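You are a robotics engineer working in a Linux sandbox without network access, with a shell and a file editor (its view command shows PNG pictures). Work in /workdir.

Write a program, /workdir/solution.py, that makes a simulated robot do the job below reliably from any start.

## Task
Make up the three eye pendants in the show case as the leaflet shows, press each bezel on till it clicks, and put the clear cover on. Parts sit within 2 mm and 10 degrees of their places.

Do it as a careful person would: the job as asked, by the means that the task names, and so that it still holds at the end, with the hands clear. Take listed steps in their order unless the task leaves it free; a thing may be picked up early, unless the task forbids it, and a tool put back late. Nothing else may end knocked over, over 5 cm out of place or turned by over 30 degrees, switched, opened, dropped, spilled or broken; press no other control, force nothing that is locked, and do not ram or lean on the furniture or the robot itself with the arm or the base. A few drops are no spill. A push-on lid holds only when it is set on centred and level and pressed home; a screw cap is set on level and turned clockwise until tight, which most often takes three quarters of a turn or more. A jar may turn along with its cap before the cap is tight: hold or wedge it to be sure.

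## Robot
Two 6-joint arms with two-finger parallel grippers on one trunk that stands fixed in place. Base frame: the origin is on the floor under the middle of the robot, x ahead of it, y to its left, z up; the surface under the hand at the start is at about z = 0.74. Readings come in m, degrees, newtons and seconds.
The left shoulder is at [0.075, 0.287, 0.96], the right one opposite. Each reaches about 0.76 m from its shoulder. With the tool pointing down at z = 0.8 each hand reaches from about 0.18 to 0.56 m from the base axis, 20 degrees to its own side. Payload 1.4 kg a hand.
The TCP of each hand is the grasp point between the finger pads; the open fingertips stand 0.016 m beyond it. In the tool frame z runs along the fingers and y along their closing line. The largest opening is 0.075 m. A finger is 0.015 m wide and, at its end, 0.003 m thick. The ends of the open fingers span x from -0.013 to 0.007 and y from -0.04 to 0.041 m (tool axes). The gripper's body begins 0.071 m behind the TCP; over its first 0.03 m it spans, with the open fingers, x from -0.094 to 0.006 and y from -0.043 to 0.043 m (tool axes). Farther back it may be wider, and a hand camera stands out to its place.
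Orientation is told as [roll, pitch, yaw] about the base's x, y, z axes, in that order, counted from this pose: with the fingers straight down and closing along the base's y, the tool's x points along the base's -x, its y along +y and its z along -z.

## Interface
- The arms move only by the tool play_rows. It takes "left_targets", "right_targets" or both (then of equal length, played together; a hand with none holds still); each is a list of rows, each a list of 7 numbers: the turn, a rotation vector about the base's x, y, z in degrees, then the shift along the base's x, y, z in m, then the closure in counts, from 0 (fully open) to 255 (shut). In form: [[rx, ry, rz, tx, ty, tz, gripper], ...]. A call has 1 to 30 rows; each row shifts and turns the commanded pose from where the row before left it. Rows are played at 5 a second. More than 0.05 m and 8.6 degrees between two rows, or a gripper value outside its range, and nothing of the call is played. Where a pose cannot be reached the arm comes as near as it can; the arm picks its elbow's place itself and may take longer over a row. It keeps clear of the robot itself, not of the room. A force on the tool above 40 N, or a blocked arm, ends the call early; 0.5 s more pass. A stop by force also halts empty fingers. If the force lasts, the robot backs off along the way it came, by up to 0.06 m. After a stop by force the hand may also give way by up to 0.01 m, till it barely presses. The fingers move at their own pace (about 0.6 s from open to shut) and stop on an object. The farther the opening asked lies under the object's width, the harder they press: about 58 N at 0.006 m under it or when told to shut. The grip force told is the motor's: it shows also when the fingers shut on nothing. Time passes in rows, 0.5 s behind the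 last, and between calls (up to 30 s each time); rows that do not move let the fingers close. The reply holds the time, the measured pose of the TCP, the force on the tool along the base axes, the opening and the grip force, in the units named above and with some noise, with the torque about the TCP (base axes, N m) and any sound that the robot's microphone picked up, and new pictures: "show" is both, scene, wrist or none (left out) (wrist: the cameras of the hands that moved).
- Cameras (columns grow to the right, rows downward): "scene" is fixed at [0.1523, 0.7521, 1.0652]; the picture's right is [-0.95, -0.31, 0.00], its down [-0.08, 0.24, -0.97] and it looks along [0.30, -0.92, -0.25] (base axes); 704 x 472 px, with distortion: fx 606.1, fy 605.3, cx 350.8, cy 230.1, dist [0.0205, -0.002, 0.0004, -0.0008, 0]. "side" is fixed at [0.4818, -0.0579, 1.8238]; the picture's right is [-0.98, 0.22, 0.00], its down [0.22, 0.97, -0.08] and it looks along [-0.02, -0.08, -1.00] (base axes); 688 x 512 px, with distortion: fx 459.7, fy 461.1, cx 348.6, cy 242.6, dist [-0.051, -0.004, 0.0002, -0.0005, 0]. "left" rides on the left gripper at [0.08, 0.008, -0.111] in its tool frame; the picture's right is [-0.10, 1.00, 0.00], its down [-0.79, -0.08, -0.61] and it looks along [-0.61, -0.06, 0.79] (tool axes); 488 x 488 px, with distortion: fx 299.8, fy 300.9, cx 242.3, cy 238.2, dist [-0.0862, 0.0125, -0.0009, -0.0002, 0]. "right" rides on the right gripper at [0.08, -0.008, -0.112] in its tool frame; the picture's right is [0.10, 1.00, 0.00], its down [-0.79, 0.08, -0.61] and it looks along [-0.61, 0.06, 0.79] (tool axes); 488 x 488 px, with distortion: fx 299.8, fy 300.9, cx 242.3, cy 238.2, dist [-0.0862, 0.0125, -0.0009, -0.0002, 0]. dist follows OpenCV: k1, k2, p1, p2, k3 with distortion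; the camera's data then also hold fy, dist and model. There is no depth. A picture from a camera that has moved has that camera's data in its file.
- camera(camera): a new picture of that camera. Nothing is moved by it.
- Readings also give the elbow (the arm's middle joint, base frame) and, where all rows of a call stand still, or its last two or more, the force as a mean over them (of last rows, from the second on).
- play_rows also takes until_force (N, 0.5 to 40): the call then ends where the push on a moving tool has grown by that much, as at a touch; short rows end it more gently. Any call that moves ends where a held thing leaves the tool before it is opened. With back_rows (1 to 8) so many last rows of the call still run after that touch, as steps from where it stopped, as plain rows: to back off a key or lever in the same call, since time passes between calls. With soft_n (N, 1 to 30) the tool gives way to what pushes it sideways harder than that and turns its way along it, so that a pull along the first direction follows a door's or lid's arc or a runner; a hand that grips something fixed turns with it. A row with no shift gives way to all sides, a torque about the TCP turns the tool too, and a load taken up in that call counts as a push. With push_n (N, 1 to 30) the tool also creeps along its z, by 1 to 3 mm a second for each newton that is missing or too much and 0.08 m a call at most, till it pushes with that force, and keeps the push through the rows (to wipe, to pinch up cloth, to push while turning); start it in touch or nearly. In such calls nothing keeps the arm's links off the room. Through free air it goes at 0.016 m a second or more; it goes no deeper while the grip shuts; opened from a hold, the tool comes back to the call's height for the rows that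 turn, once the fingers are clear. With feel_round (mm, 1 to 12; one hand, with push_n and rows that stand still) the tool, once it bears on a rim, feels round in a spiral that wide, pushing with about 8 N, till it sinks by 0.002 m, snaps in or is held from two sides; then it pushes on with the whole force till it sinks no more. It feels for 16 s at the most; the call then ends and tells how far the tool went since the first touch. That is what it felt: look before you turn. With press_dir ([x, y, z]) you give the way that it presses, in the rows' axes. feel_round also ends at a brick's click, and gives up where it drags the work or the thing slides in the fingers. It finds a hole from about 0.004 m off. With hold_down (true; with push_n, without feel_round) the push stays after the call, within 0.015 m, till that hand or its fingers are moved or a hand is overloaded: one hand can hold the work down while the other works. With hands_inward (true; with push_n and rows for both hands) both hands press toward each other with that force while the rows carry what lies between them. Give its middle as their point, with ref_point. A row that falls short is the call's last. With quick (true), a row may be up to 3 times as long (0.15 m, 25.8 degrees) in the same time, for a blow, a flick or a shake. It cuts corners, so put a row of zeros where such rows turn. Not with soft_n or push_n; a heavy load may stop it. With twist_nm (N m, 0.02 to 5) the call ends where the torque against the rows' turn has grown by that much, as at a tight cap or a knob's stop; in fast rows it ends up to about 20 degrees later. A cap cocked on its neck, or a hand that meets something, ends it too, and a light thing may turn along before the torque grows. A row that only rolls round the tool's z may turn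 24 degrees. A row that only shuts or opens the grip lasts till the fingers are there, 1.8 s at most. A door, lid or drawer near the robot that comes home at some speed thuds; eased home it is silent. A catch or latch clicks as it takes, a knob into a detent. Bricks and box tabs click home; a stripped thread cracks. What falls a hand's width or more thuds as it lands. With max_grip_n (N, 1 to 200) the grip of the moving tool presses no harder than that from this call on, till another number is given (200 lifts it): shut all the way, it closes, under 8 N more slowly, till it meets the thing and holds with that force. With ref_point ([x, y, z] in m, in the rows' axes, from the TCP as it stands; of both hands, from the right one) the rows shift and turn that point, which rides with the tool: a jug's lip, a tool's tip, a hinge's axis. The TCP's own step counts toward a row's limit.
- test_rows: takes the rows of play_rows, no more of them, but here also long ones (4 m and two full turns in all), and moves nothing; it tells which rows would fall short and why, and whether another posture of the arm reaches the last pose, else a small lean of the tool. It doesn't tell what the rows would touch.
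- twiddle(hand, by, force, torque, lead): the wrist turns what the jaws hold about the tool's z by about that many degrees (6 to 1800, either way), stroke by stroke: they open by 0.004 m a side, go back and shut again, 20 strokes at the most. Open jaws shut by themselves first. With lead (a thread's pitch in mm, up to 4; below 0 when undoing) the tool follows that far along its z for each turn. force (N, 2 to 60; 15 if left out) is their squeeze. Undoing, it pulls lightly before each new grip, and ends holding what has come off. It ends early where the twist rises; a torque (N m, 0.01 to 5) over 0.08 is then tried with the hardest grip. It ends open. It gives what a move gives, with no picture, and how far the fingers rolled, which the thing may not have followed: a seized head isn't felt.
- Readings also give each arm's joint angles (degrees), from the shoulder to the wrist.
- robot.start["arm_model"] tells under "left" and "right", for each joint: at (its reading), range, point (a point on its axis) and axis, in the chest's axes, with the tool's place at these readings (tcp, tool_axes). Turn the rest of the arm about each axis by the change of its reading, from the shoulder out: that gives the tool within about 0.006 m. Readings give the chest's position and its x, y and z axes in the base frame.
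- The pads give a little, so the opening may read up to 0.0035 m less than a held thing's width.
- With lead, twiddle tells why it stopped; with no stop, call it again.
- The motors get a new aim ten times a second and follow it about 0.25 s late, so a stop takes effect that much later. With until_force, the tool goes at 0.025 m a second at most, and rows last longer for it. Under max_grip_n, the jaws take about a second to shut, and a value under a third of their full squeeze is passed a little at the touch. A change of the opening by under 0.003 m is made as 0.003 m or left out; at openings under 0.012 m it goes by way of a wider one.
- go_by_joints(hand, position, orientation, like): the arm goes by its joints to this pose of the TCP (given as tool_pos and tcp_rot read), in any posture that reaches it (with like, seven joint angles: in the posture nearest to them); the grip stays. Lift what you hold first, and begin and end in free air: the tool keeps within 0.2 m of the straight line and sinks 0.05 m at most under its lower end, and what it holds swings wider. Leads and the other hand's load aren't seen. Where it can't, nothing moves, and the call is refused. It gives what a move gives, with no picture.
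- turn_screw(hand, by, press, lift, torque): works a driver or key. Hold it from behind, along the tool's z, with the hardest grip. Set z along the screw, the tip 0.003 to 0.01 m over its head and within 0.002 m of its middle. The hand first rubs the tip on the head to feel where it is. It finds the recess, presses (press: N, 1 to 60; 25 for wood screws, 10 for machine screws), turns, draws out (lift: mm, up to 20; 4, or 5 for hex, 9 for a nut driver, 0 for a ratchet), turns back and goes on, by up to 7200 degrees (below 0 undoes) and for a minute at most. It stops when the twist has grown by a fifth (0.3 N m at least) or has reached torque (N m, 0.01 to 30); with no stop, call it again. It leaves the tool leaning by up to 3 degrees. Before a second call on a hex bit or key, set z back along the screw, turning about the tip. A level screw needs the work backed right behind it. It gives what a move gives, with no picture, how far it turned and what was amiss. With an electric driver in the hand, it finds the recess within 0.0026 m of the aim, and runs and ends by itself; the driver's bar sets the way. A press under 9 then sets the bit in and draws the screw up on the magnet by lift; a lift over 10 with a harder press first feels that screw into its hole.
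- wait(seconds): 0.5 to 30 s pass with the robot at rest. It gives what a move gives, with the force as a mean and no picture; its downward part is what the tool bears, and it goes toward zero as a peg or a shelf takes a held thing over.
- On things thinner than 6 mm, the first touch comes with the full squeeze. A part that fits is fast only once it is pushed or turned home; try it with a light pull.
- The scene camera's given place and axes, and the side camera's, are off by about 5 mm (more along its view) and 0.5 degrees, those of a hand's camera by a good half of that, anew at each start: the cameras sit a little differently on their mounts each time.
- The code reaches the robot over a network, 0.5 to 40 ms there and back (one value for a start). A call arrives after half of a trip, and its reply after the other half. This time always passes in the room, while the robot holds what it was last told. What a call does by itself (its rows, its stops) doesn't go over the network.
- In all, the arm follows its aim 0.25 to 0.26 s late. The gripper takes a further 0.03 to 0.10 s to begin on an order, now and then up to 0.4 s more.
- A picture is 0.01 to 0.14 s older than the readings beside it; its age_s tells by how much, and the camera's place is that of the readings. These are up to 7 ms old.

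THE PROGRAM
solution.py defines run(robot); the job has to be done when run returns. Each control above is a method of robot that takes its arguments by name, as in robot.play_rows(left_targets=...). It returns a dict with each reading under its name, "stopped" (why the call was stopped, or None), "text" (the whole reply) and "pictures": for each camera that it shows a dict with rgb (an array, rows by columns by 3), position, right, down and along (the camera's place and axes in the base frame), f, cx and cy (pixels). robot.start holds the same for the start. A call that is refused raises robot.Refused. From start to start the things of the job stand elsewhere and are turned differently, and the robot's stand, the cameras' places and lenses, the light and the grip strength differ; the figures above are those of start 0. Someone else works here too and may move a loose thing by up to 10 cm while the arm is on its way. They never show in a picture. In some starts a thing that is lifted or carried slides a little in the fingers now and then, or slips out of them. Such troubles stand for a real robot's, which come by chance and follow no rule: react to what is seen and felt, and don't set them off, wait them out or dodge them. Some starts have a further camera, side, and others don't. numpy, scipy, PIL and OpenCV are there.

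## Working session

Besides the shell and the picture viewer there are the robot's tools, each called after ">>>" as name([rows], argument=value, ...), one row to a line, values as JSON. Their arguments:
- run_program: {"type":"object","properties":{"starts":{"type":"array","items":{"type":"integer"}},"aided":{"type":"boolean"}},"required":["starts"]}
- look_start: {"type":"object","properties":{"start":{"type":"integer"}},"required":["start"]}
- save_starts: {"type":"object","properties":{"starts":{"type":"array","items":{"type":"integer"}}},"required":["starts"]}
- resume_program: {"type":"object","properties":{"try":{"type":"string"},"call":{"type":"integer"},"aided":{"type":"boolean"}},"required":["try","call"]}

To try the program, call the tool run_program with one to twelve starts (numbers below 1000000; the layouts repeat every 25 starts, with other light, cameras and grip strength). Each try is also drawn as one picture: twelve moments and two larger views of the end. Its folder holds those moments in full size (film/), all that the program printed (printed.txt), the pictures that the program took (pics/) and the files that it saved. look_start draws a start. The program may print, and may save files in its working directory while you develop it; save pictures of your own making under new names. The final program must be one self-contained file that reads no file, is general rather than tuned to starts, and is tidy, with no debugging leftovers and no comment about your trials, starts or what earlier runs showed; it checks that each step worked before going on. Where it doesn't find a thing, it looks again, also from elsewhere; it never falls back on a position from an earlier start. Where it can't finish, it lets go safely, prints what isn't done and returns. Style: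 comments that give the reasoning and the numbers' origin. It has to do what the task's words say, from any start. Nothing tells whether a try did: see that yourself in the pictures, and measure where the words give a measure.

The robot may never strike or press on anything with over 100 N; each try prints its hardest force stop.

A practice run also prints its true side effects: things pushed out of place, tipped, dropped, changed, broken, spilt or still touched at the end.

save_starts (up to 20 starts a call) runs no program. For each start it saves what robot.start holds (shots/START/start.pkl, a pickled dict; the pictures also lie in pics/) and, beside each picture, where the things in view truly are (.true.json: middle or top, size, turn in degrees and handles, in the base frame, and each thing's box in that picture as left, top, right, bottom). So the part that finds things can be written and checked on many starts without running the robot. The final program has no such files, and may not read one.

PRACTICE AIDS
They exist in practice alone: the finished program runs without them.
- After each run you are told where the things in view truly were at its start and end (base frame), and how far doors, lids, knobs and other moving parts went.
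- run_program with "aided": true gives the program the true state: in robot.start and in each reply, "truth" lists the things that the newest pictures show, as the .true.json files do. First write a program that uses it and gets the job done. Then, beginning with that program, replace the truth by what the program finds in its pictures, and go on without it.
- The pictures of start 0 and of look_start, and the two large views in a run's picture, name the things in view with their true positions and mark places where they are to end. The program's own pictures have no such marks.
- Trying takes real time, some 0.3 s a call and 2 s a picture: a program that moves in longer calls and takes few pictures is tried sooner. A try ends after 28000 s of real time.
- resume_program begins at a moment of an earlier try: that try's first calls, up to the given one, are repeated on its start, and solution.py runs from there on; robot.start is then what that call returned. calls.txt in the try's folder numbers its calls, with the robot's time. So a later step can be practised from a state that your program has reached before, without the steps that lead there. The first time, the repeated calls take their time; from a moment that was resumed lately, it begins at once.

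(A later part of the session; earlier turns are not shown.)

```bash
cd /workdir; cat src/a_base.py src/b_arm.py
```

```text
"""Make up three eye pendants in the show case and put its cover on."""
import functools

import cv2
import numpy as np
from scipy import ndimage
from scipy.spatial.transform import Rotation

MM, DEG = 0.001, np.pi / 180
TABLE = 0.74
X, Y, Z = np.eye(3)


class Trouble(Exception):
    """A step did not come off; the message says what was seen or felt."""


class Lost(Trouble):
    """A thing was looked for from all round, in vain."""


# ---------------------------------------------------------------- geometry

def turn(axis, angle):
    """Rotation matrix about a unit axis; a stack of them for an array of angles."""
    cross = np.cross(np.eye(3), axis)
    angle = np.asarray(angle, float)[..., None, None]
    return np.eye(3) + np.sin(angle) * cross + (1 - np.cos(angle)) * (cross @ cross)


def frame(axes=np.eye(3), origin=(0, 0, 0)):
    """A 4 x 4 pose, or a stack of poses."""
    axes, origin = np.asarray(axes), np.asarray(origin)
    pose = np.zeros(np.broadcast_shapes(axes.shape[:-2], origin.shape[:-1]) + (4, 4))
    pose[..., :3, :3], pose[..., :3, 3], pose[..., 3, 3] = axes, origin, 1
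    return pose


def small(twist):
    """The pose that turns by twist[:3] and shifts by twist[3:]."""
    return frame(cv2.Rodrigues(np.array(twist[:3], float))[0], twist[3:])


def twist_of(pose):
    return np.r_[Rotation.from_matrix(pose[:3, :3]).as_rotvec(), pose[:3, 3]]


def carry(pose, points):
    return np.asarray(points) @ pose[:3, :3].T + pose[:3, 3]


def wrap(angle, period=2 * np.pi):
    return (angle + period / 2) % period - period / 2


def heading(vector):
    return np.arctan2(vector[..., 1], vector[..., 0])


def level(angle):
    """The level unit vector with this heading."""
    return np.stack([np.cos(angle), np.sin(angle), np.zeros_like(angle)], -1)


def hand_axes(yaw, lean):
    """Tool axes with a level closing line and the fingers leaning out along the heading yaw."""
    return turn(Z, yaw) @ turn(Y, np.pi - np.asarray(lean))


inv, norm = np.linalg.inv, np.linalg.norm

# ---------------------------------------------------------------- the arm's links

# Link lengths and ranges are those of robot.start["arm_model"].
SHOULDER = np.array([0.06, 0.3, 0.9598])
JOINT_AXES = [Z, Y, Y, Y, X, Z]
LINKS = np.array([[0.02, 0, 0], [0, 0, 0.264], [-0.0602, 0, 0.245], [0, 0, 0.074],
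                  [0, 0, 0], [0.044, 0, 0.1662]])
# The ranges are cut short by the few degrees that friction and a press add to a motor's aim.
LOWEST = np.array([-100, -30, 27, -78, -75, -110]) * DEG
HIGHEST = np.array([100, 110, 165, 82, 75, 110]) * DEG


def link_frames(side, q):
    """The frame behind each of the six joints, and the tool's."""
    axes, origin, frames = np.eye(3), SHOULDER * [1, side, 1], []
    for axis, angle, link in zip(JOINT_AXES, q, LINKS):
        axes = axes @ turn(axis, angle)
        frames.append(frame(axes, origin))
        origin = origin + axes @ link
    return frames + [frame(axes, origin)]


def tool_pose(side, q):
    return link_frames(side, q)[-1]


def jacobian(side, q, point=(0, 0, 0)):
    """Turn and shift of a point of the tool for a unit turn of each joint (base axes)."""
    *frames, tool = link_frames(side, q)
    axes = np.array([f[:3, :3] @ axis for f, axis in zip(frames, JOINT_AXES)])
    levers = carry(tool, point) - np.array([f[:3, 3] for f in frames])
    return np.vstack([axes.T, np.cross(axes, levers).T])


def solve_joints(side, pose):
    """Joint angles for a tool pose or a stack of them.

    A pose too far away gives the nearest one, with the elbow just outside its range.
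    """
    axes = pose[..., :3, :3]
    wrist = pose[..., :3, 3] - axes @ LINKS[5] - SHOULDER * [1, side, 1]
    swing = heading(wrist)
    axes = turn(Z, -swing) @ axes
    tilt = -np.arcsin(np.clip(axes[..., 1, 2], -1, 1))
    pitch = np.arctan2(axes[..., 0, 2], axes[..., 2, 2]) % (2 * np.pi)
    roll = heading((turn(X, -tilt) @ turn(Y, -pitch) @ axes)[..., 0])
    out = norm(wrist[..., :2], axis=-1) - LINKS[0, 0] - LINKS[3, 2] * np.sin(pitch)
    up = wrist[..., 2] - LINKS[3, 2] * np.cos(pitch)
    upper, fore = LINKS[1, 2], norm(LINKS[2])
    cosine = (out**2 + up**2 - upper**2 - fore**2) / (2 * upper * fore)
    bend = np.arccos(np.clip(cosine, -1, np.cos(13 * DEG)))
    lift = np.arctan2(out, up) - np.arctan2(fore * np.sin(bend), upper + fore * np.cos(bend))
    elbow = bend + np.arctan2(-LINKS[2, 0], LINKS[2, 2])
    return np.stack([swing, lift, elbow, pitch - lift - elbow, tilt, roll], -1)


def in_range(q):
    return ((q >= LOWEST) & (q <= HIGHEST)).all(-1)


# ---------------------------------------------------------------- moving an arm

# A joint comes to rest short of its aim by about this much, whichever way it went.
FRICTION = np.array([0.35, 0.9, 0.45, 0.4, 0.42, 0.45]) * DEG
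# Torque for a radian between aim and joint, from pressing the fingertips on the table.
STIFFNESS = np.array([80, 76, 80, 19, 15, 12.])
WIDEST = 0.075
# The fingertips' corner on the camera's side (tool frame): their lowest point when they lean out.
TIP = np.array([0.006, 0, 0.016])


def hand_outline(opening):
    """Points on the outside of the fingers, the gripper's body and the camera (tool frame)."""
    points = []
    for up in np.array([0, 4, 9, 16, 25, 36, 50, 67]) * MM:
        # A finger is a wedge: 10 mm by 3 mm at its end, and wider on the side away from the camera.
        for x in np.linspace(TIP[0], -0.004 - 0.95 * up - 6 * up**2, 3 + int(up / 0.012)):
            for y in (opening / 2, opening / 2 + 0.003 + 0.3 * up):
                points += [(x, y, TIP[2] - up), (x, -y, TIP[2] - up)]
    for x, z in ((0.097, -0.098), (0.111, -0.116), (0.063, -0.124)):
        points += [(x, y, z) for y in (-0.03, -0.01, 0.01, 0.03)]
    return np.array(points)


def span(poses):
    """The least and the greatest y of the wrist, the gripper's body and the camera, each taken as a ball."""
    middles, radii = np.array([-LINKS[5], (-0.044, 0, -0.1), (0.095, 0, -0.112)]), [0.07, 0.066, 0.035]
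    across = poses[..., 1, :3] @ middles.T + poses[..., 1, 3:]
    return (across - radii).min(-1), (across + radii).max(-1)


class Arm:
    """One arm, steered joint by joint.

    Friction holds each joint anywhere within a band round its aim. So the aims are kept as joint
    angles, each is set beyond its goal by the friction, and the rows are worked out from them.
    """

    def __init__(self, robot, name):
        self.robot, self.name = robot, name
        self.side = 1 if name == "left" else -1
        self.closure = 0
        self.read(robot.start)
        self.aim = self.q.copy()
        self.sag = np.zeros(6)      # middle of the friction band, learnt from each move's end
        # The hand's range of y. It ends 3 cm short of the other, parked hand, and on the right at a wall,
        # which is taken to be close by till pictures tell more.
        self.lane = [-0.22, np.inf] if self.side > 0 else [-0.39, 0.22]
        self.snaps = 0              # how many the microphone has heard
        self.true_pose = lambda q: tool_pose(self.side, q)      # the Rig puts a better one here

    def read(self, reply):
        """Take in a reply. Joint angles and tool pose are both rounded; together they are finer."""
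        def told(what):
            return np.array(reply[f"{self.name}_{what}"], float)

        mirror = np.where([1, 0, 0, 0, 1, 1], -self.side, 1)
        q = (np.delete(told("joint angles"), 2) - [0, 0, 0, 0, 90, 0]) * DEG * mirror
        axes = Rotation.from_euler("xyz", told("tcp_rot"), degrees=True).as_matrix() @ turn(Y, np.pi)
        own = tool_pose(self.side, q)
        miss = np.r_[twist_of(frame(axes) @ inv(own))[:3], told("tool_pos") - own[:3, 3]]
        weight = 1 / np.repeat([0.06 * DEG, 0.1 * MM, 0.035 * DEG], [3, 3, 6])
        system = np.vstack([jacobian(self.side, q), np.eye(6)]) * weight[:, None]
        self.q = q + np.linalg.lstsq(system, np.r_[miss, np.zeros(6)] * weight, rcond=None)[0]
        self.force, self.moment = told("wrist_force"), told("moment")
        self.opening, self.squeeze = float(told("gripper_width")), float(told("grasp_force"))

    def rows_to(self, aim):
        """Rows that take the aim there on a straight line in joint space, within a row's limits."""
        for count in range(1, 200):
            poses = [tool_pose(self.side, q) for q in np.linspace(self.aim, aim, count + 1)]
            rows = np.array([[*twist_of(b @ inv(a))[:3] / DEG, *(b - a)[:3, 3], self.closure]
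                             for a, b in zip(poses, poses[1:])])
            if norm(rows[:, :3], axis=1).max() < 8 and norm(rows[:, 3:6], axis=1).max() < 0.04:
                break
        self.aim = np.array(aim)
        return rows.tolist()

    def play(self, aims, **options):
        rows = [row for aim in aims for row in self.rows_to(aim)]
        for first in range(0, len(rows), 30):
            reply = self.robot.play_rows(**{f"{self.name}_targets": rows[first:first + 30]}, **options)
            self.read(reply)
            self.snaps += any(word in str(reply.get("heard")) for word in ("snap", "click"))
            if reply["stopped"] or "out of reach" in reply["text"]:
                # The rest of the rows is lost, so the aim is taken from what the motors bear.
                load = jacobian(self.side, self.q).T @ np.r_[self.moment, self.force]
                self.aim, self.sag = self.q - load / STIFFNESS, np.zeros(6)
                raise Trouble(f"the {self.name} arm was stopped: {reply['stopped'] or 'out of reach'}")

    def follow(self, path, free=True):
        """Go through these joint angles, and rest in the middle of the friction band."""
        path = np.array([self.q, *path])
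        way = np.clip(np.diff(path, axis=0) / (0.3 * DEG), -1, 1)
        aims = path[1:] + self.sag + way * FRICTION
        self.play([*aims, aims[-1], path[-1] + self.sag])
        if free:
            self.sag += 0.6 * np.clip(path[-1] - self.q, -DEG, DEG) * np.abs(way[-1])

    def raised(self, q, height):
        """The posture with the tool this much higher, or the nearest that the joints allow."""
        return self.shifted(q, height * Z)

    def shifted(self, q, shift):
        pose = frame(origin=shift) @ tool_pose(self.side, q)
        return np.clip(solve_joints(self.side, pose), LOWEST, HIGHEST)

    def lowest(self, q):
        return carry(self.true_pose(q), hand_outline(self.opening))[:, 2].min()

    def drawn_in(self, q):
        """The posture with the fingertips near enough to swing clear of the leaflets at the back."""
        out = (carry(self.true_pose(q), TIP) - SHOULDER * [1, self.side, 1]) * [1, 1, 0]
        return self.shifted(q, out * min(0, 0.58 / norm(out) - 1))

    def upward(self, q, floor):
        """A path straight up from a posture till all of the hand is above the floor."""
        short = floor - self.lowest(q)
        steps = int(np.ceil(short / 0.02))
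        return [self.raised(q, short * (k + 1) / steps) for k in range(steps)]

    def travel(self, goal, floor=TABLE + 0.075):
        """Up, across and down to a posture. The default floor clears the cover's knob by 2 cm."""
        up, down = self.upward(self.q, floor), self.upward(goal, floor)
        corners = [(up or [self.q])[-1], (down or [goal])[-1]]
        if abs(goal[0] - self.q[0]) > 8 * DEG:
            corners[1:1] = map(self.drawn_in, corners)
        across = [q for a, b in zip(corners, corners[1:]) if np.abs(b - a).max() > 1e-6
                  for q in np.linspace(a, b, int(np.abs(b - a).max() / (6 * DEG)) + 2)[1:]]
        for q in across[:-1]:
            while self.lowest(q) < floor - 0.008:
                q[1] -= 0.5 * DEG
            while span(self.true_pose(q))[0] < self.lane[0] - 0.004:
                q[0] += 0.5 * DEG
        path = [*up, *across, *down[-2::-1]]
        self.follow(path + [goal] if down or not path else path)

    def rise(self, height):
        """Straight up, slowly at first."""
        self.follow([self.raised(self.q, share * height) for share in (0.2, 0.5, 1)])

    def posture(self, bearing, reach, height, lean):
        """Joint angles with the tool this far out; a positive bearing is toward the other arm."""
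        yaw = -self.side * bearing
        origin = SHOULDER * [1, self.side, 0] + reach * level(yaw) + height * Z
        return np.clip(solve_joints(self.side, frame(hand_axes(yaw, lean), origin)), LOWEST, HIGHEST)

    def park(self):
        """Out of the other arm's way."""
        self.travel(self.posture(0, 0.26, 0.97, 0))

    def lever(self, q):
        """How far the fingertips sink for a radian of the shoulder joint."""
        return -jacobian(self.side, q, TIP)[5, 1]

    def sink(self, depth):
        """Lower the hand by the shoulder joint alone: the others stick, and so add no scatter."""
        aim = self.aim.copy()
        aim[1] = self.q[1] + self.sag[1] + FRICTION[1] + depth / self.lever(self.q)
        self.play([*np.linspace(self.aim, aim, 4)[1:], aim])

    def tip_height(self):
        return carry(self.true_pose(self.q), TIP)[2]

    def land(self, depth):
        """Sink by about this much and on till the fingertips rest on something."""
        self.sink(depth + 2 * MM)
        for _ in range(4):
            before = self.tip_height()
            self.sink(5 * MM)
            if before - self.tip_height() < 1.2 * MM:
                return
        raise Trouble("the fingers found nothing to rest on")

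    def push(self, force, point=TIP, rows=3):
        """Bear on something with this force at this point of the tool; no force relaxes the arm."""
        wind = jacobian(self.side, self.q, point)[3:].T @ force / STIFFNESS
        aim = self.q + self.sag + wind + np.clip(wind, -FRICTION, FRICTION)
        self.play([*np.linspace(self.aim, aim, rows + 1)[1:], aim])

    def grip(self, opening, force=None):
        self.closure = int(round(np.clip(255 * (1 - opening / WIDEST), 0, 255)))
        self.play([self.aim], **({"max_grip_n": force} if force else {}))
```

```bash
cd /workdir; cat src/c_view.py src/d_case.py
```

```text
# ---------------------------------------------------------------- where the hands truly are

class Rig:
    """Kalman filter for what the readings do not show, and for the place of the case.

    For each arm it holds the joints' zero errors, their give under the arm's own weight and the
    camera's shift on its mount. Pictures of the case and of the fingertips correct them.
    """
    ZERO, GIVE, MOUNT = slice(0, 6), slice(6, 12), slice(12, 18)
    # Sizes of these errors, from fitting them to some hundred pictures of the case.
    USUAL_GIVE = np.array([0, 0.07, 0, 0.55, 1.2, 0]) * DEG
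    SPREAD = np.r_[np.array([0.8, 1.5, 1.4, 1.4, 1.9, 2.7, 0, 0.05, 0.1, 0.2, 0.9, 0]) * DEG,
                   [0.3 * DEG] * 3, [4 * MM] * 3]
    PLAY = 0.14 * DEG
    # Rough masses of the links behind joints 2 to 6, and their middles in the links' frames.
    MASSES = [(1.3, (0, 0, 0.13)), (1.0, (-0.03, 0, 0.12)), (0.45, (0, 0, 0.05)),
              (0.4, (0, 0, 0)), (0.7, (0.004, 0, 0.066))]

    def __init__(self, robot, arms):
        self.state = np.r_[np.tile(np.r_[np.zeros(6), self.USUAL_GIVE, np.zeros(6)], 2), np.zeros(3)]
        self.doubt = np.diag(np.r_[self.SPREAD, self.SPREAD, np.zeros(3)] ** 2)
        self.mounts = {}
        self.contents = []      # hulls of what lies in the case, in its frame
        for arm in arms:
            arm.true_pose = functools.partial(self.tool, arm)
            picture = robot.start["pictures"][arm.name]
            axes = Rotation.from_matrix(np.array([picture[k] for k in ("right", "down", "along")]).T)
            self.mounts[arm] = inv(tool_pose(arm.side, arm.q)) @ frame(axes.as_matrix(), picture["position"])

    def own(self, arm):
        return self.state[:18] if arm.side > 0 else self.state[18:36]

    def error(self, arm, q):
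        """How far each joint truly is from its reading."""
        frames = link_frames(arm.side, q)[:6]
        middles = np.array([carry(f, middle) for f, (_, middle) in zip(frames[1:], self.MASSES)])
        weights = np.outer([mass for mass, _ in self.MASSES], -9.81 * Z)
        moments = np.cumsum(np.cross(middles, weights)[::-1], 0)[::-1]
        moments -= np.cross([f[:3, 3] for f in frames[1:]], np.cumsum(weights[::-1], 0)[::-1])
        torque = np.r_[0, [m @ f[:3, :3] @ axis for m, f, axis in zip(moments, frames[1:], JOINT_AXES[1:])]]
        return self.own(arm)[self.ZERO] + self.own(arm)[self.GIVE] * torque

    def tool(self, arm, q=None):
        q = arm.q if q is None else q
        return tool_pose(arm.side, q + self.error(arm, q))

    def joints(self, arm, pose):
        """The readings at which the tool truly has this pose."""
        q = solve_joints(arm.side, pose)
        return q - self.error(arm, q - self.error(arm, q))

    def mount(self, arm):
        return self.mounts[arm] @ small(self.own(arm)[self.MOUNT])

    def camera(self, arm, q):
        return self.tool(arm, q) @ self.mount(arm)

    @property
    def case(self):
        """The case's frame: on the table under its middle, x along it, the rings' gaps toward +y."""
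        x, y, yaw = self.state[36:]
        return frame(turn(Z, yaw), (x, y, TABLE))

    def put_case(self, pose):
        """Start afresh on the case, at about this pose."""
        self.state[36:] = *pose[:2, 3], heading(pose[:3, 0])
        self.doubt[36:], self.doubt[:, 36:] = 0, 0
        self.loosen_case(0.05, 15 * DEG)

    def loosen_case(self, shift, twist):
        self.doubt[36:, 36:] += np.diag(np.square([shift, shift, twist]))

    def slope(self, miss):
        """Derivative of miss() by the state."""
        base, columns = miss(), []
        for k in range(len(self.state)):
            self.state[k] += 1e-6
            columns.append((miss() - base) / 1e-6)
            self.state[k] -= 1e-6
        return np.array(columns).T

    def surprise(self, miss, noise):
        """How far a measurement lies from what is expected, in standard deviations."""
        slope, off = self.slope(miss), miss()
        return np.sqrt(off @ inv(slope @ self.doubt @ slope.T + noise) @ off)

    def learn(self, miss, noise):
        """Take in a measurement: miss() is zero but for noise of this covariance."""
        before = self.state.copy()
        for _ in range(2):
            slope = self.slope(miss)
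            gain = self.doubt @ slope.T @ inv(slope @ self.doubt @ slope.T + noise)
            self.state = before - gain @ (miss() + slope @ (before - self.state))
        self.doubt -= gain @ slope @ self.doubt

    def touch(self, arm, height):
        """The fingertips rest on something at this height."""
        measurement = (lambda: np.array([arm.tip_height() - height])), np.eye(1) * (1.2 * MM) ** 2
        if self.surprise(*measurement) < 4:
            self.learn(*measurement)

    def play(self, arm, q, pose):
        """Covariance that the joints' play gives to a pose seen from the hand, in that pose's axes."""
        effect = np.kron(np.eye(2), pose[:3, :3].T) @ jacobian(
            arm.side, q, (inv(self.tool(arm, q)) @ pose)[:3, 3])
        return effect @ effect.T * self.PLAY**2


# ---------------------------------------------------------------- pictures

TABLE_COLOUR = np.array([0.8, 0.9, 1.0], np.float32)


class View:
    """A picture of a hand's camera, scaled so that the blue-grey table has TABLE_COLOUR."""

    def __init__(self, rig, arm, picture):
        self.rig, self.arm, self.q, self.opening = rig, arm, arm.q.copy(), arm.opening
        self.focal = np.array([picture["f"], picture.get("fy", picture["f"])])
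        self.centre = np.array([picture["cx"], picture["cy"]])
        self.dist = np.array(picture.get("dist", np.zeros(5)), float)
        rgb = picture["rgb"].astype(np.float32)
        self.size = np.array(rgb.shape[1::-1])
        self.hand = self.hand_mask()
        # The table is the bluest large thing in sight.
        colours = cv2.blur(rgb, (5, 5))[~self.hand][::7]
        colours = colours[colours[:, 2] > 0.5 * np.percentile(colours[:, 2], 90)]
        blueness = np.log((colours[:, 2] + 1) / (colours[:, 0] + 1))
        table = np.median(colours[blueness > np.percentile(blueness, 93) - 0.15], 0)
        self.image = rgb * (TABLE_COLOUR / np.maximum(table, 1))
        # Colour limits lie round the colours measured in many lights.
        red, green, blue = np.moveaxis(np.maximum(cv2.GaussianBlur(self.image, None, 0.6), 0.004), -1, 0)
        blueness = np.log(blue / red)
        around = cv2.medianBlur(np.uint8(np.clip(blueness + 0.5, 0, 1)[::4, ::4] * 255), 41) / 255 - 0.5
        grey = (blueness > -0.3) & (red > 0.3)
        self.has = {
            "table": (blueness > -0.08) & (blueness < 0.6) & (green < 1.1 * blue) & (blue > 0.3),
            "red": (red > 2.4 * green + 0.02) & (red > 1.8 * blue),
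            "gold": (green > 0.62 * red) & (green < 0.92 * red) & (blue < 0.36 * red) & (red > 0.2),
            "grey": grey,
            "silver": grey & (cv2.resize(around, rgb.shape[1::-1]) - blueness > 0.08),
            "black": (np.maximum(red, blue) < 0.25) & (red < 2 * blue + 0.03),
            "green": (green > 1.15 * red) & (green > 1.15 * blue) & (green > 0.1),
            "blue": (blue > 1.75 * red) & (blue > 0.2),
            "orange": (green > 0.35 * red) & (green < 0.76 * red) & (blue < 0.32 * red) & (red > 0.25)}

    @property
    def pose(self):
        return self.rig.camera(self.arm, self.q)

    def pixels(self, points):
        """Pixels of points in the camera's frame."""
        flat = np.clip(points[..., :2] / np.maximum(points[..., 2:], 1e-3), -1.4, 1.4)
        x, y, r2 = flat[..., 0], flat[..., 1], (flat**2).sum(-1)
        k1, k2, p1, p2, k3 = self.dist
        bulge = 1 + r2 * (k1 + r2 * (k2 + r2 * k3))
        return np.stack([x * bulge + 2 * p1 * x * y + p2 * (r2 + 2 * x * x),
                         y * bulge + p1 * (r2 + 2 * y * y) + 2 * p2 * x * y], -1) * self.focal + self.centre

    def sample(self, pixels, image=None):
        return cv2.remap(self.image if image is None else image, np.float32(pixels), None,
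                         cv2.INTER_CUBIC, borderMode=cv2.BORDER_REPLICATE)

    def share(self, pixels, mask):
        """A mask's value at these pixels, from 0 to 1; 0 where the picture does not show them."""
        return cv2.remap(np.float32(mask & ~self.hand), np.float32(pixels), None, cv2.INTER_LINEAR)

    def shows(self, pixels, hidden=None):
        """Whether these pixels are in the picture and not hidden (by the hand, if no mask is given)."""
        at = np.clip(np.round(pixels).astype(int), 0, self.size - 1)
        hidden = self.hand if hidden is None else hidden
        return ((pixels > 2) & (pixels < self.size - 3)).all(-1) & ~hidden[at[..., 1], at[..., 0]]

    def covered(self, shapes, margin):
        """Mask of these convex shapes (each a set of points in the camera's frame), widened by pixels."""
        mask = np.zeros(self.size[::-1], np.uint8)
        for points in shapes:
            cv2.fillConvexPoly(mask, cv2.convexHull(np.round(self.pixels(points)).astype(np.int32)), 1)
        return cv2.dilate(mask, np.ones((2 * margin + 1,) * 2)) > 0

    def hand_mask(self):
        fingers = hand_outline(self.opening + 1e-4)
        fingers = fingers[fingers[:, 0] < 0.01]
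        body = [(x, y, z) for x in (-0.094, 0.008) for y in (-0.075, 0.075) for z in (-0.052, -0.11)]
        shapes = (fingers[fingers[:, 1] < 0], fingers[fingers[:, 1] > 0], body)
        return self.covered([carry(inv(self.rig.mount(self.arm)), shape) for shape in shapes], 2)

    def from_above(self, plane, shape, step):
        """Pixels of a grid on this plane's x and y, with the plane's origin in its middle."""
        rows, columns = [(np.arange(count) - count // 2) * step for count in shape]
        seen = inv(self.pose) @ plane
        return np.float32(self.pixels(
            seen[:3, 3] + rows[:, None, None] * seen[:3, 0] + columns[:, None] * seen[:3, 1]))

    def find_edges(self, pixels, normals, colours, reach):
        """The strongest edge within reach pixels of each point, across its line, and its strength.

        A row of colours weighs red, green and blue to something that rises along the normal;
        a row of zeros stands for any change.
        """
        steps = np.arange(-reach - 1.5, reach + 1.6, 0.5)
        line = pixels[:, None] + steps[:, None] * normals[:, None]
        beside = normals[:, None, ::-1] * [1, -1]
        profile = (self.sample(line - beside) + self.sample(line) + self.sample(line + beside)) / 3
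        change, steps = profile[:, 4:] - profile[:, :-4], steps[2:-2]
        rise = np.where(colours.any(1)[:, None], (change * colours[:, None]).sum(-1), norm(change, axis=-1))
        peaks = (rise[:, 1:-1] >= rise[:, :-2]) & (rise[:, 1:-1] >= rise[:, 2:])
        best = np.argmax(peaks * rise[:, 1:-1] * np.exp(-0.7 * (steps[1:-1] / reach) ** 2), 1)
        each = np.arange(len(best))
        before, top, after = (rise[each, best + k] for k in range(3))
        finer = np.clip((before - after) / np.minimum(2 * (before - 2 * top + after), -1e-6), -1, 1)
        return pixels + (steps[best + 1] + 0.5 * finer)[:, None] * normals, top * peaks[each, best]


class Fit:
    """A model's edges fitted to a view, starting from a pose (base frame) with this covariance.

    edges(eye) gives points, their lines' directions and colour weights in the model's frame, as seen
    from eye. The search narrows through reaches (pixels). Results: pose, info (inverse covariance
    from the picture alone), count of points in sight, and share of those that lie on an edge.
    """
    # Neighbouring points err alike, so each counts as less sure than its 0.25 pixel of scatter.
    NOISE = 1.0

    def __init__(self, view, edges, pose, doubt, reaches, hidden=None, faint=0.035):
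        camera = view.pose
        start = seen = inv(camera) @ pose
        prior = inv(doubt + 1e-12 * np.eye(6))
        for reach in reaches:
            points, lines, colours = edges(inv(seen)[:3, 3])
            pixels = view.pixels(carry(seen, points))
            motion = (view.pixels(carry(seen, points + 1e-5 * np.eye(3)[:, None])) - pixels) / 1e-5
            along = np.einsum("kni,nk->ni", motion, lines)
            normals = along[:, ::-1] * [-1, 1] / (norm(along, axis=1)[:, None] + 1e-12)
            hits, strength = view.find_edges(pixels, normals, colours, reach)
            sight = view.shows(pixels, hidden)
            used = sight & view.shows(hits, hidden) & (strength > faint)
            across = np.einsum("kni,ni->nk", motion, normals)
            slope = np.hstack([np.cross(points, across), across])
            miss = offset = ((hits - pixels) * normals).sum(1)
            strayed = prior @ twist_of(inv(start) @ seen)
            for _ in range(5):
                weight = used / (1 + (miss / (0.25 * reach)) ** 2) / self.NOISE**2
                self.info = slope.T @ (slope * weight[:, None])
                step = np.linalg.solve(self.info + prior, slope.T @ (weight * offset) - strayed)
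                miss = offset - slope @ step
            seen = seen @ small(step)
        self.pose, self.seen = camera @ seen, seen
        self.count = sight.sum()
        self.share = (used & (np.abs(miss) < 0.8)).sum() / max(self.count, 1)
        self.trace = pixels, used, miss, sight  #DBG


def spread(tilt, twist, across, up):
    """Covariance of a pose whose z stands upright."""
    return np.diag(np.square([tilt, tilt, twist, across, across, up]))


def outline(circles, angles, eye, side):
    """Points and directions of the outline that circles (radius, height) round z have from eye.

    side is 1 for the outline of a body and -1 for that of a hole through it.
    """
    circles, out = np.asarray(circles), level(angles)
    points = out[:, None] * circles[:, :1] + Z * circles[:, 1:]
    rays = points - eye
    best = np.argmax(side * np.arctan2((rays * out[:, None]).sum(-1), -rays[..., 2]), 1)
    return points[np.arange(len(angles)), best], level(angles + np.pi / 2)


def box_sides(half, counts):
    """Points along a level rectangle, their lines' directions and the outward normals."""
    parts = []
    for k, out in enumerate(level(np.arange(4) * np.pi / 2)):
        line = np.cross(Z, out)
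        offsets = np.linspace(-1, 1, counts[1 - k % 2]) * (half[1 - k % 2] - 0.004)
        points = out * half[k % 2] + np.outer(offsets, line)
        parts.append(np.stack(np.broadcast_arrays(points, line, out)))
    return np.concatenate(parts, 1)


def box_corners(half, low, high):
    return np.array([(x * half[0], y * half[1], z) for x in (-1, 1) for y in (-1, 1) for z in (low, high)])


def find_fingertips(rig, arm, views):
    """Correct the camera's mount by the open fingertips, which are dark in every view."""
    brightest = np.percentile([view.image.mean(2) for view in views], 70, axis=0).astype(np.float32)
    # The corner that shows stands 2.4 mm short of where the finger touches.
    tips = TIP - 2.4 * MM * Z + np.outer([-1, 1], Y) * (views[0].opening / 2 + 1.5 * MM)

    def expected():
        return views[0].pixels(carry(inv(rig.mount(arm)), tips))

    found = []
    for corner in expected() - 35:
        grid = np.stack(np.meshgrid(*np.arange(280)[None] / 4 + corner[:, None]), -1)
        patch = views[0].sample(grid, brightest)
        dark = patch < (np.percentile(patch, 2) + np.median(patch[:40])) / 2
        _, labels = cv2.connectedComponents(dark.astype(np.uint8))
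        if not dark[-1].any():
            raise Trouble(f"the {arm.name} camera does not show the fingertips")
        rows, columns = np.nonzero(labels == np.argmax(np.bincount(labels[-1][dark[-1]])))
        found.append(corner + np.array([columns[rows < rows.min() + 10].mean(), rows.min()]) / 4)
    rig.learn(lambda: (expected() - found).ravel(), np.eye(4) * 0.3**2)
    for view in views:
        view.hand = view.hand_mask()


# ---------------------------------------------------------------- the case

# Measured in pictures: a wooden base, a red pad on it, and on that three brass rings with a gap.
BASE_HALF, BASE_TOP = np.array([96, 43]) * MM, 17.3 * MM
PAD_HALF, PAD_TOP = np.array([87, 32.8]) * MM, 26 * MM
RING_TOP = 30 * MM
RING = np.array([(24.6, 26), (24.6, 30), (20.7, 30), (20, 29.2), (20, 26)]) * MM
SEATS = np.array([(x, -3, 26) for x in (-56.5, 0, 56.5)]) * MM


def case_edges(view, pose):
    """The case's edges for Fit, with colour weights suited to this picture."""
    # Red less a multiple of green is high on the pad and low on brass, whether lit or shaded.
    spokes = SEATS[:, None, None] + 4 * MM * Z + (level(np.linspace(120, 420, 30) * DEG)[:, None]
                                                   * np.linspace(16, 29, 14)[:, None] * MM)
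    pixels = view.pixels(carry(inv(view.pose) @ pose, spokes.reshape(90, 14, 3)))
    colours = view.sample(pixels)
    green = colours[..., 1] * (view.shows(pixels) & (colours[..., 0] > 1.2 * colours[..., 2]))
    brass = colours[np.arange(90), green.argmax(1)][green.max(1) >= np.percentile(green.max(1), 60)]
    ratio = np.clip(np.median(brass[:, 0] / (brass[:, 1] + 0.01)), 0.9, 1.6)
    into_pad, out_of_pad, onto_table = np.array([(0.6, -ratio, 0), (-0.45, ratio, 0), (0, 0, 0.5)])

    def edges(eye):
        parts = []
        for seat in SEATS * [1, 1, 0]:
            for side in (1, -1):
                points, lines = outline(RING, np.linspace(118, 422, 40) * DEG, eye - seat, side)
                parts.append((points + seat, lines, np.tile(side * into_pad, (len(points), 1))))
        for half, low, high, colour in ((PAD_HALF, BASE_TOP, PAD_TOP, out_of_pad),
                                        (BASE_HALF, 0, BASE_TOP, onto_table)):
            points, lines, out = box_sides(half, (24, 10))
            facing = ((eye - points) * out).sum(1) > 0
            points = points + np.outer(np.where(facing, low, high), Z)
            # The pad hides the base's far edges from a low eye; the base's foot is lost in its shadow.
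            sight = points + (eye - points) * (PAD_TOP - BASE_TOP) / (eye[2] - BASE_TOP)
            keep = (half is PAD_HALF) | ~facing & (np.abs(sight[:, :2]) > PAD_HALF + 2 * MM).any(1)
            parts.append((points[keep], lines[keep], np.tile(colour, (keep.sum(), 1))))
        return [np.vstack(column) for column in zip(*parts)]

    return edges


def red_patches(view):
    """Pose and area of each large red patch, taken to lie at the height of the pad."""
    step, plane = 2 * MM, frame(origin=(*view.pose[:2, 3], TABLE + PAD_TOP))
    red = np.uint8(view.share(view.from_above(plane, (450, 450), step), view.has["red"]) > 0.5)
    red = cv2.morphologyEx(red, cv2.MORPH_CLOSE, np.ones((11, 11)))
    for contour in cv2.findContours(red, cv2.RETR_EXTERNAL, cv2.CHAIN_APPROX_NONE)[0]:
        if cv2.contourArea(contour) * step**2 > PAD_HALF.prod():
            (column, row), (wide, high), angle = cv2.minAreaRect(contour)
            yaw = (90 if wide > high else 0) * DEG - angle * DEG
            yield plane @ frame(turn(Z, yaw), ((row - 225) * step, (column - 225) * step, -PAD_TOP))


def fit_case(view, pose, doubt, wide):
    """A good fit of the case, starting from this pose, or None."""
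    for reaches in [(16, 12, 9, 7, 5)] * wide + [(5, 4, 3, 2, 2)]:
        contents = [carry(inv(view.pose) @ pose, shape) for shape in view.rig.contents]
        fit = Fit(view, case_edges(view, pose), pose, doubt, reaches, view.hand | view.covered(contents, 1))
        pose = fit.pose
    return fit if fit.share > 0.7 and fit.count > (110 if wide else 50) else None


def spot_case(views):
    """The best fit of the case in these views, with no idea of where it is: (view, fit) or None."""
    fits = [(view, fit_case(view, patch @ frame(turn(Z, flip)), spread(4 * DEG, 8 * DEG, 0.015, 0.01), True))
            for view in views for patch in red_patches(view) for flip in (0, np.pi)]
    return max(((view, fit) for view, fit in fits if fit and fit.pose[2, 2] > 0.95),
               key=lambda pair: pair[1].share ** 3 * pair[1].count, default=None)


def learn_case(view, fit):
    rig = view.rig
    noise = (inv(fit.info + 1e-6 * np.eye(6)) + spread(0.25 * DEG, 0.1 * DEG, 0.3 * MM, 0.3 * MM)
             + rig.play(view.arm, view.q, fit.pose))
    measurement = (lambda: twist_of(inv(view.pose @ fit.seen) @ rig.case)), noise
    dbg("   case", fit.share, fit.count, "surprise", rig.surprise(*measurement), measurement[0]() * np.repeat([1 / DEG, 1e3], 3))  #DBG
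    if rig.surprise(*measurement) > 5.5:
        rig.put_case(fit.pose)      # no error of the arm explains that: the case has been moved
    rig.learn(*measurement)


def follow_case(view, anywhere=True):
    """Fit the case where it is thought to be, else anywhere in the view, and learn from that."""
    rig, expected = view.rig, inv(view.pose) @ view.rig.case
    slope = rig.slope(lambda: twist_of(inv(view.pose @ expected) @ rig.case))
    doubt = (slope @ rig.doubt @ slope.T + rig.play(view.arm, view.q, rig.case)
             + spread(0.2 * DEG, 0.2 * DEG, MM, 0.5 * MM))
    fit = fit_case(view, rig.case, doubt, False) or fit_case(view, rig.case, 9 * doubt, True)
    if anywhere and not fit:
        _, fit = spot_case([view]) or (None, None)
    if fit:
        learn_case(view, fit)
    return fit
```

```bash
cd /workdir; cat src/e_parts.py
```

```text
# ---------------------------------------------------------------- the parts

# Profiles as circles (radius, height), measured in close pictures. The cover's is that of its knob.
DOME = [(17.5 * np.sin(a), 17.5 * np.cos(a) - 5.5) for a in np.linspace(59, 0, 10) * DEG]
BODY = {"back": np.array([(19.5, 0), (19.5, 4.7), (17.5, 7.3), (16.5, 8.5)]) * MM,
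        "eye": np.array([(15, 0), *DOME]) * MM,
        "bezel": np.array([(20.5, 0), (20.5, 7.9), (19.5, 9.4)]) * MM,
        "cover": np.array([(7.2, 42.5), (7.2, 51), (6.2, 52)]) * MM}
PUPIL = np.array([(5.5, 12.1)]) * MM
HOLE = np.array([(14.1, 9.2), (18.6, 0)]) * MM
LUG, LUG_RADIUS = np.array([0, 24, 2.5]) * MM, 4.4 * MM
COVER_HALF, COVER_TOP = np.array([91, 37]) * MM, 34 * MM
# Height of each kind's underside when it is in its place in the case.
HOME = {"back": PAD_TOP, "eye": 32 * MM, "bezel": 31.5 * MM, "cover": BASE_TOP}
# Weights of red, green and blue for something that rises from a thing of this kind to the table.
OFF_DARK, OFF_GOLD, OFF_SILVER, OFF_CLEAR = np.array(
    [(0.33, 0.33, 0.33), (-0.4, 0, 0.5), (-1.6, 0, 1.1), (1.5, 0.5, 0)])
# The same from a back to the red pad.
ONTO_RED = {"gold": (0.3, -1, 0), "silver": (0.3, -1, 0), "black": (1, 0, 0)}
ROUND = np.linspace(0, 2 * np.pi, 48, endpoint=False)


class Part:
    """A back, an eye, a bezel or the cover.

    Its frame is in the middle of its underside; a back's lug is at +y, the cover is long along x.
    """

    def __init__(self, kind, colour, seat=(0, 0)):
        self.kind, self.colour = kind, colour
        self.name = "cover" if kind == "cover" else f"{colour} {kind}"
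        self.radius, self.height = BODY[kind].max(0)
        self.off = {"gold": OFF_GOLD, "silver": OFF_SILVER}.get(colour, OFF_DARK)
        self.home = frame(origin=(*seat[:2], HOME[kind]))       # in the case's frame
        # The fingertips rest on the table beside a part, but on top of the cover.
        self.grip_height = COVER_TOP if kind == "cover" else 0
        self.pose = None            # in the base frame, while it is loose and its place is known
        self.perched = False        # it lies on or against something, not flat on the table
        self.seated = False

    @property
    def grip_point(self):
        return carry(self.pose, self.grip_height * Z)

    def shape(self, margin=0):
        """Points whose hull holds the part; for the cover, its knob."""
        return np.vstack([level(ROUND[::2]) * (radius + margin) + height * Z
                          for radius, height in BODY[self.kind][[0, 1, -2, -1]]])

    def round_edges(self, eye):
        """Edges for Fit. A silver wall mirrors the table, so there only the top's outline counts."""
        silver = self.colour == "silver"
        lines = [(BODY[self.kind][int(silver):], ROUND, 1, self.off)]
        if self.kind == "bezel":
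            lines.append((HOLE[:1] if silver else HOLE, ROUND[::2], -1, -self.off))
        if self.kind == "eye":
            lines.append((PUPIL, ROUND[::2], 1, OFF_DARK))
        parts = [(*outline(circles, at, eye, side), np.tile(colour, (len(at), 1)))
                 for circles, at, side, colour in lines]
        return [np.vstack(column) for column in zip(*parts)]

    def lug_edges(self, eye, colour=None):
        """A point that the back itself hides gets no weight."""
        angles = np.linspace(-15, 195, 16) * DEG
        points = LUG + LUG_RADIUS * level(angles)
        shown = np.all([norm((points + (eye - points) * (height - LUG[2]) / (eye[2] - LUG[2]))[:, :2], axis=1)
                        > radius + 1.5 * MM for radius, height in BODY["back"][1:]], axis=0)
        return points, level(angles + np.pi / 2), np.outer(shown + 1e-6, colour or self.off)

    def top_edges(self, eye):
        """The edges that show while it lies in the case: an eye's pupil, else the outline and a bezel's face."""
        if self.kind == "eye":
            return *outline(PUPIL, ROUND, eye, 1), np.tile(OFF_DARK, (len(ROUND), 1))
        points, lines, colours = self.round_edges(eye)
        if self.kind == "bezel":
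            points[len(ROUND):] = level(ROUND[::2]) * HOLE[0, 0] + HOLE[0, 1] * Z
        return points, lines, colours * (self.kind == "cover")

    def edges(self, eye):
        edges = self.round_edges(eye)
        if self.kind == "cover":
            edges = [np.vstack(pair) for pair in zip(edges, wall_edges(eye))]
        return edges


def wall_edges(eye):
    """Each sheet of the cover darkens the table a little: its outline, and where its long walls end."""
    points, lines, out = box_sides(COVER_HALF, (30, 12))
    facing = (((eye - points) * out).sum(1) > 0)[:, None]
    inner = np.abs(points[:, 0]) < COVER_HALF[0] - 0.02
    ends = points + np.where(facing, COVER_TOP * Z, -2 * MM * out)
    return (np.vstack([points + ~facing * COVER_TOP * Z, ends[inner]]), np.vstack([lines, lines[inner]]),
            np.outer(np.repeat([1, -1], [len(points), inner.sum()]), OFF_CLEAR))


def any_colour(edges):
    """The same edges for any background."""
    def plain(eye):
        points, lines, colours = edges(eye)
        return points, lines, 0 * colours
    return plain


def square(half, step):
    steps = np.arange(-round(half / step), round(half / step) + 1) * step
    return np.array([(x, y, 0) for x in steps for y in steps])


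def search(view, edges, poses, shifts=np.zeros((1, 3))):
    """Of these poses and shifts (their own axes), the one at which the edges show best; and how well, up to 1."""
    best, camera = (-2, None), inv(view.pose)
    for pose in poses:
        seen = camera @ pose
        points, lines, colours = edges(inv(seen)[:3, 3])
        points = points + shifts[:, None]
        pixels = view.pixels(carry(seen, points))
        along = view.pixels(carry(seen, points + 1e-4 * lines)) - pixels
        normals = along[..., ::-1] * [-1, 1] / (norm(along, axis=-1)[..., None] + 1e-12)
        change = view.sample(pixels + 1.2 * normals) - view.sample(pixels - 1.2 * normals)
        rise = (change * colours).sum(-1) if np.any(colours) else 0.5 * norm(change, axis=-1)
        scores = (np.tanh(rise / 0.15) * view.shows(pixels)).mean(1)
        if scores.max() > best[0]:
            best = scores.max(), pose @ frame(origin=shifts[scores.argmax()])
    return best[::-1]


def turned(pose, half, step):
    return pose @ frame(turn(Z, np.arange(-half, half + step / 2, step)))


def tilt_of(pose):
    return np.arccos(np.clip(pose[2, 2], -1, 1))


def upright(pose):
    return frame(turn(Z, heading(pose[:3, 0])), pose[:3, 3])


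def along_sight(view, pose, height, above=0):
    """The pose moved to this height, so that its point that far above the origin stays on its pixel."""
    ray = pose[:3, 3] + above * Z - view.pose[:3, 3]
    return frame(origin=ray * (height - pose[2, 3]) / min(ray[2], -0.02)) @ pose


# ---------------------------------------------------------------- finding the parts

# Seen from above (radii): the middle of a part, the band that has its colour, and a band beside it.
BANDS = {"back": ((0, 9), (13, 18), (25, 30)), "bezel": ((0, 8), (15, 19), (25, 30)),
         "eye": ((0, 3), (7, 12), (20, 25)), "cover": ((0, 3), (3, 6), (12, 17))}


def band_mean(image, band, step):
    size = int(band[1] * MM / step) + 1
    radius = norm(np.indices((2 * size + 1,) * 2) - size, axis=0) * step / MM
    kernel = np.float32((radius >= band[0]) & (radius <= band[1]))
    return cv2.filter2D(image, -1, kernel / kernel.sum())


def over_case(rig, pose):
    return (np.abs(carry(inv(rig.case), pose[:3, 3])[:2]) < BASE_HALF).all()


def colour_of(view, part):
    """Where the picture has the part's colour. On the case, all that is grey is silver."""
    if part.colour != "silver":
        return view.has[part.colour]
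    top = box_corners(BASE_HALF - 4 * MM, BASE_TOP, BASE_TOP)
    return view.has["silver"] | view.has["grey"] & view.covered([carry(inv(view.pose) @ view.rig.case, top)], 0)


def sightings(view, part):
    """Where the view shows something like the part: (score up to 1, pose) for each place."""
    step, middle = 2 * MM, part.height - 4 * MM
    plane = frame(origin=(*view.pose[:2, 3], TABLE + middle))
    pixels = view.from_above(plane, (360, 360), step)
    seated = view.covered([carry(inv(view.pose) @ view.rig.case, shape) for shape in view.rig.contents], 0)
    colour = view.share(pixels, colour_of(view, part) & ~seated)
    inside, top, beside = [band_mean(colour, band, step) for band in BANDS[part.kind]]
    if part.colour == "silver":
        # The table is grey, too, in a silver bezel's hole, but darker than the silver.
        bright = [band_mean(view.sample(pixels)[..., 0], band, step) for band in BANDS[part.kind][:2]]
        inside *= np.clip((bright[0] / np.maximum(bright[1], 0.01) - 0.8) / 0.15, 0, 1)
    match = top - beside - 0.5 * (inside if part.kind in ("eye", "bezel") else 1 - inside)
    table = band_mean(view.share(pixels, view.has["table"]), (26, 46), step)
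    for _ in range(4):
        row, column = np.unravel_index(match.argmax(), match.shape)
        strength = match[row, column]
        if strength < 0.25:
            return
        match[max(row - 10, 0):row + 11, max(column - 10, 0):column + 11] = 0
        pose, edges = plane @ frame(origin=((row - 180) * step, (column - 180) * step, -middle)), part.round_edges
        on_case = along_sight(view, pose, TABLE + RING_TOP, middle)
        if over_case(view.rig, on_case) and part.kind != "cover":
            pose, edges = on_case, any_colour(edges)
        elif table[row, column] < 0.15:
            continue        # a picture on a leaflet has no table round it
        pose, _ = search(view, edges, [pose], square(6 * MM, MM))
        fit = Fit(view, edges, pose, spread(DEG, 1e-3, 3 * MM, 2 * MM), (2, 1.5, 1.5))
        # An iris fades toward its rim, so it matches less well than an even colour.
        score, pose = min(1, strength / (0.5 if part.kind == "eye" else 0.9)) * fit.share, upright(fit.pose)
        if part.kind == "cover":
            pose, walls = search(view, wall_edges, turned(pose, 90 * DEG, 2 * DEG))
            score *= min(1, walls / 0.3)
        yield score * (0.8 if over_case(view.rig, pose) else 1) * min(1, 0.25 / norm(fit.seen[:3, 3])) ** 0.25, pose


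def fit_perched(view, part, pose):
    """Fit a part that may lie tilted and raised."""
    tilts = [small((*tilt[:2], 0, 0, 0, 0)) for tilt in square(30 * DEG, 10 * DEG) if norm(tilt) < 35 * DEG]
    pivot = frame(origin=2.5 * MM * Z)
    poses = [along_sight(view, upright(pose), pose[2, 3] + up, 5 * MM) @ pivot @ tilt @ inv(pivot)
             for up in (0, 10 * MM) for tilt in tilts]
    edges = part.edges if part.kind == "eye" else any_colour(part.edges)
    pose, _ = search(view, edges, poses, square(5 * MM, MM))
    return Fit(view, edges, pose, spread(8 * DEG, 1e-3, 4 * MM, 7 * MM), (3, 2, 1.5, 1.5))


def table_round(view, part, pose):
    """The share of a narrow band round the part that shows bare table."""
    seen = inv(view.pose) @ pose
    points, _ = outline(BODY[part.kind], ROUND, inv(seen)[:3, 3], 1)
    pixels = view.pixels(carry(seen, points + level(ROUND) * np.array([3, 5])[:, None, None] * MM))
    return view.share(pixels, view.has["table"] & ~view.has["silver"]).sum() / max(view.shows(pixels).sum(), 1)


def oriented(view, part, pose, half):
    """The pose turned, by up to half, to where a back's lug or the cover's walls show; and how clearly."""
    if part.kind not in ("back", "cover"):
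        return pose, 1
    edges = part.lug_edges if part.kind == "back" else wall_edges
    return search(view, edges, turned(pose, half, DEG))


def fit_part(view, part, pose, shifts, up=3 * MM, half=8 * DEG):
    """Fit a part that lies as in this pose but for one of these shifts and a turn of up to half."""
    colours = any_colour if part.kind != "eye" and part.perched else lambda edges: edges
    pose, _ = search(view, colours(part.round_edges), [pose], shifts)
    tilt, twist = (4 * DEG if part.perched else DEG), 1e-3
    if part.kind == "cover":
        pose, twist = oriented(view, part, pose, half)[0], 2 * DEG
    fit = Fit(view, colours(part.edges), pose, spread(tilt, twist, 3 * MM, up), (2.5, 1.5, 1.5))
    fit.lug = 1
    if part.kind == "back":
        pose, fit.lug = oriented(view, part, fit.pose, half)
        fit.pose = pose if fit.lug > 0.4 else fit.pose
    return fit


def examine(view, part, pose):
    """Take the part's pose, and whether it is perched, from a close view. False if it is something else."""
    part.perched = over_case(view.rig, pose)
    fit = fit_part(view, part, pose, square(4 * MM, MM), half=np.pi if part.kind == "back" else 4 * DEG)
    if part.kind == "eye" or part.perched and part.kind != "cover":
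        free = fit_perched(view, part, pose)
        leaning = tilt_of(free.pose) > 10 * DEG and free.share > fit.share
        dbg("   perch", tilt_of(free.pose) / DEG, (free.pose[2, 3] - TABLE) * 1e3, free.share, fit.share, table_round(view, part, free.pose))  #DBG
        if part.perched or leaning or table_round(view, part, free.pose) < 0.65:
            part.perched, fit.pose, fit.share = True, free.pose, free.share
    part.pose = fit.pose
    dbg("   examine", part.name, fit.share, fit.lug, part.pose[:3, 3] * 1e3, heading(part.pose[:3, 0]) / DEG, part=part.name, pose=part.pose, stage="examine")  #DBG
    if part.kind == "eye":
        pupil = carry(inv(view.pose) @ part.pose, level(ROUND) * 2.5 * MM + PUPIL[0, 1] * Z)
        if np.median(view.sample(view.pixels(pupil)[None])[..., 1]) > 0.25:
            return False
    return fit.share > (0.4 if part.perched else 0.55) and (fit.lug > 0.3 or part.perched)


# ---------------------------------------------------------------- checking a part in the case

def overhang(view, part, home):
    """How far a back or bezel is seen to reach over its ring on one side, or None if it is not there."""
    seen = inv(view.pose) @ home

    def hues(points):
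        colours = view.sample(view.pixels(carry(seen, points)))
        return colours / (colours.sum(-1, keepdims=True) + 0.3)

    # Gold and silver differ little from brass, so the three colours are taken from this very picture.
    steps = np.arange(-4, 7, 0.25) * MM
    rays = hues(outline(BODY[part.kind] * [1, 1.1], ROUND, inv(seen)[:3, 3], 1)[0] + level(ROUND) * steps[:, None, None])
    ring, pad = hues(np.array([level(ROUND) * radius + (height - part.home[2, 3]) * Z
                               for radius, height in ((23 * MM, RING_TOP), (27.5 * MM, PAD_TOP))]))
    known = np.array([np.median(some.reshape(-1, 3), 0) for some in (rays[steps < -1.5 * MM], ring, pad)])
    if norm(known[0] - known[2]) < 0.13:
        return None
    own = norm(rays[..., None, :] - known, axis=-1).argmin(-1) == 0
    # The median over 60 degrees takes off the lug.
    beyond = ndimage.median_filter(own[steps >= -MM].sum(0) * 0.25 * MM, 9, mode="wrap")
    beyond = ndimage.uniform_filter1d(beyond, 5, mode="wrap")
    way = home[:3, :3] @ (beyond @ level(ROUND))
    return way / (norm(way) + 1e-9) * (beyond.max() - np.median(beyond))


def top_shift(view, part, home):
    """How far the part's top is seen from its place, or None if it is not there."""
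    pose, _ = search(view, part.top_edges, [home], square(10 * MM, 0.7 * MM))
    fit = Fit(view, part.top_edges, pose, spread(1e-3, 1e-3, 3 * MM, 0.01 * MM), (2, 1.5))
    dbg("   top", fit.share, _)  #DBG
    return (fit.pose - home)[:3, 3] if fit.share > 0.3 else None


def off_home(part, looks):
    """How badly the part lies in the case (1 is the limit for one that is home) and its offset (base axes).

    looks are two (view, pose of the case) from different sides: in one alone, a part that lies too high
    and too near would seem to be in place. The offset is None if the part is not there at all.
    """
    system, shifts, askew = [], [], 0
    for view, case in looks:
        home = case @ part.home
        shift = (overhang if part.kind == "back" else top_shift)(view, part, home)
        if shift is None:
            return np.inf, None
        ray = carry(home, part.height * Z) - view.pose[:3, 3]
        system.append(np.c_[np.eye(2), -ray[:2] / ray[2]])
        shifts.append(shift[:2])
        if part.kind == "back":
            pose, clear = search(view, lambda eye: part.lug_edges(eye, ONTO_RED[part.colour]), turned(home, 30 * DEG, DEG))
            askew = max(askew, abs(heading((inv(home) @ pose)[:3, 0])) * (clear > 0.45))
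    off = np.linalg.lstsq(np.vstack([*system, 0.1 * Z]), np.r_[np.ravel(shifts), 0], rcond=None)[0]
    size = norm(shifts, axis=1).mean() if part.kind == "back" else norm(off[:2]) + abs(off[2])
    dbg("   off", size * 1e3, askew / DEG, off * 1e3, np.ravel(shifts) * 1e3, np.array(system)[..., 2].ravel())  #DBG
    # The limits lie between the sizes that parts show when they are home and when caught on their seat's rim.
    return max(size / ({"back": 1.7, "eye": 2.0}.get(part.kind, 3.5) * MM), askew / (7.5 * DEG)), off * [1, 1, 0]
```

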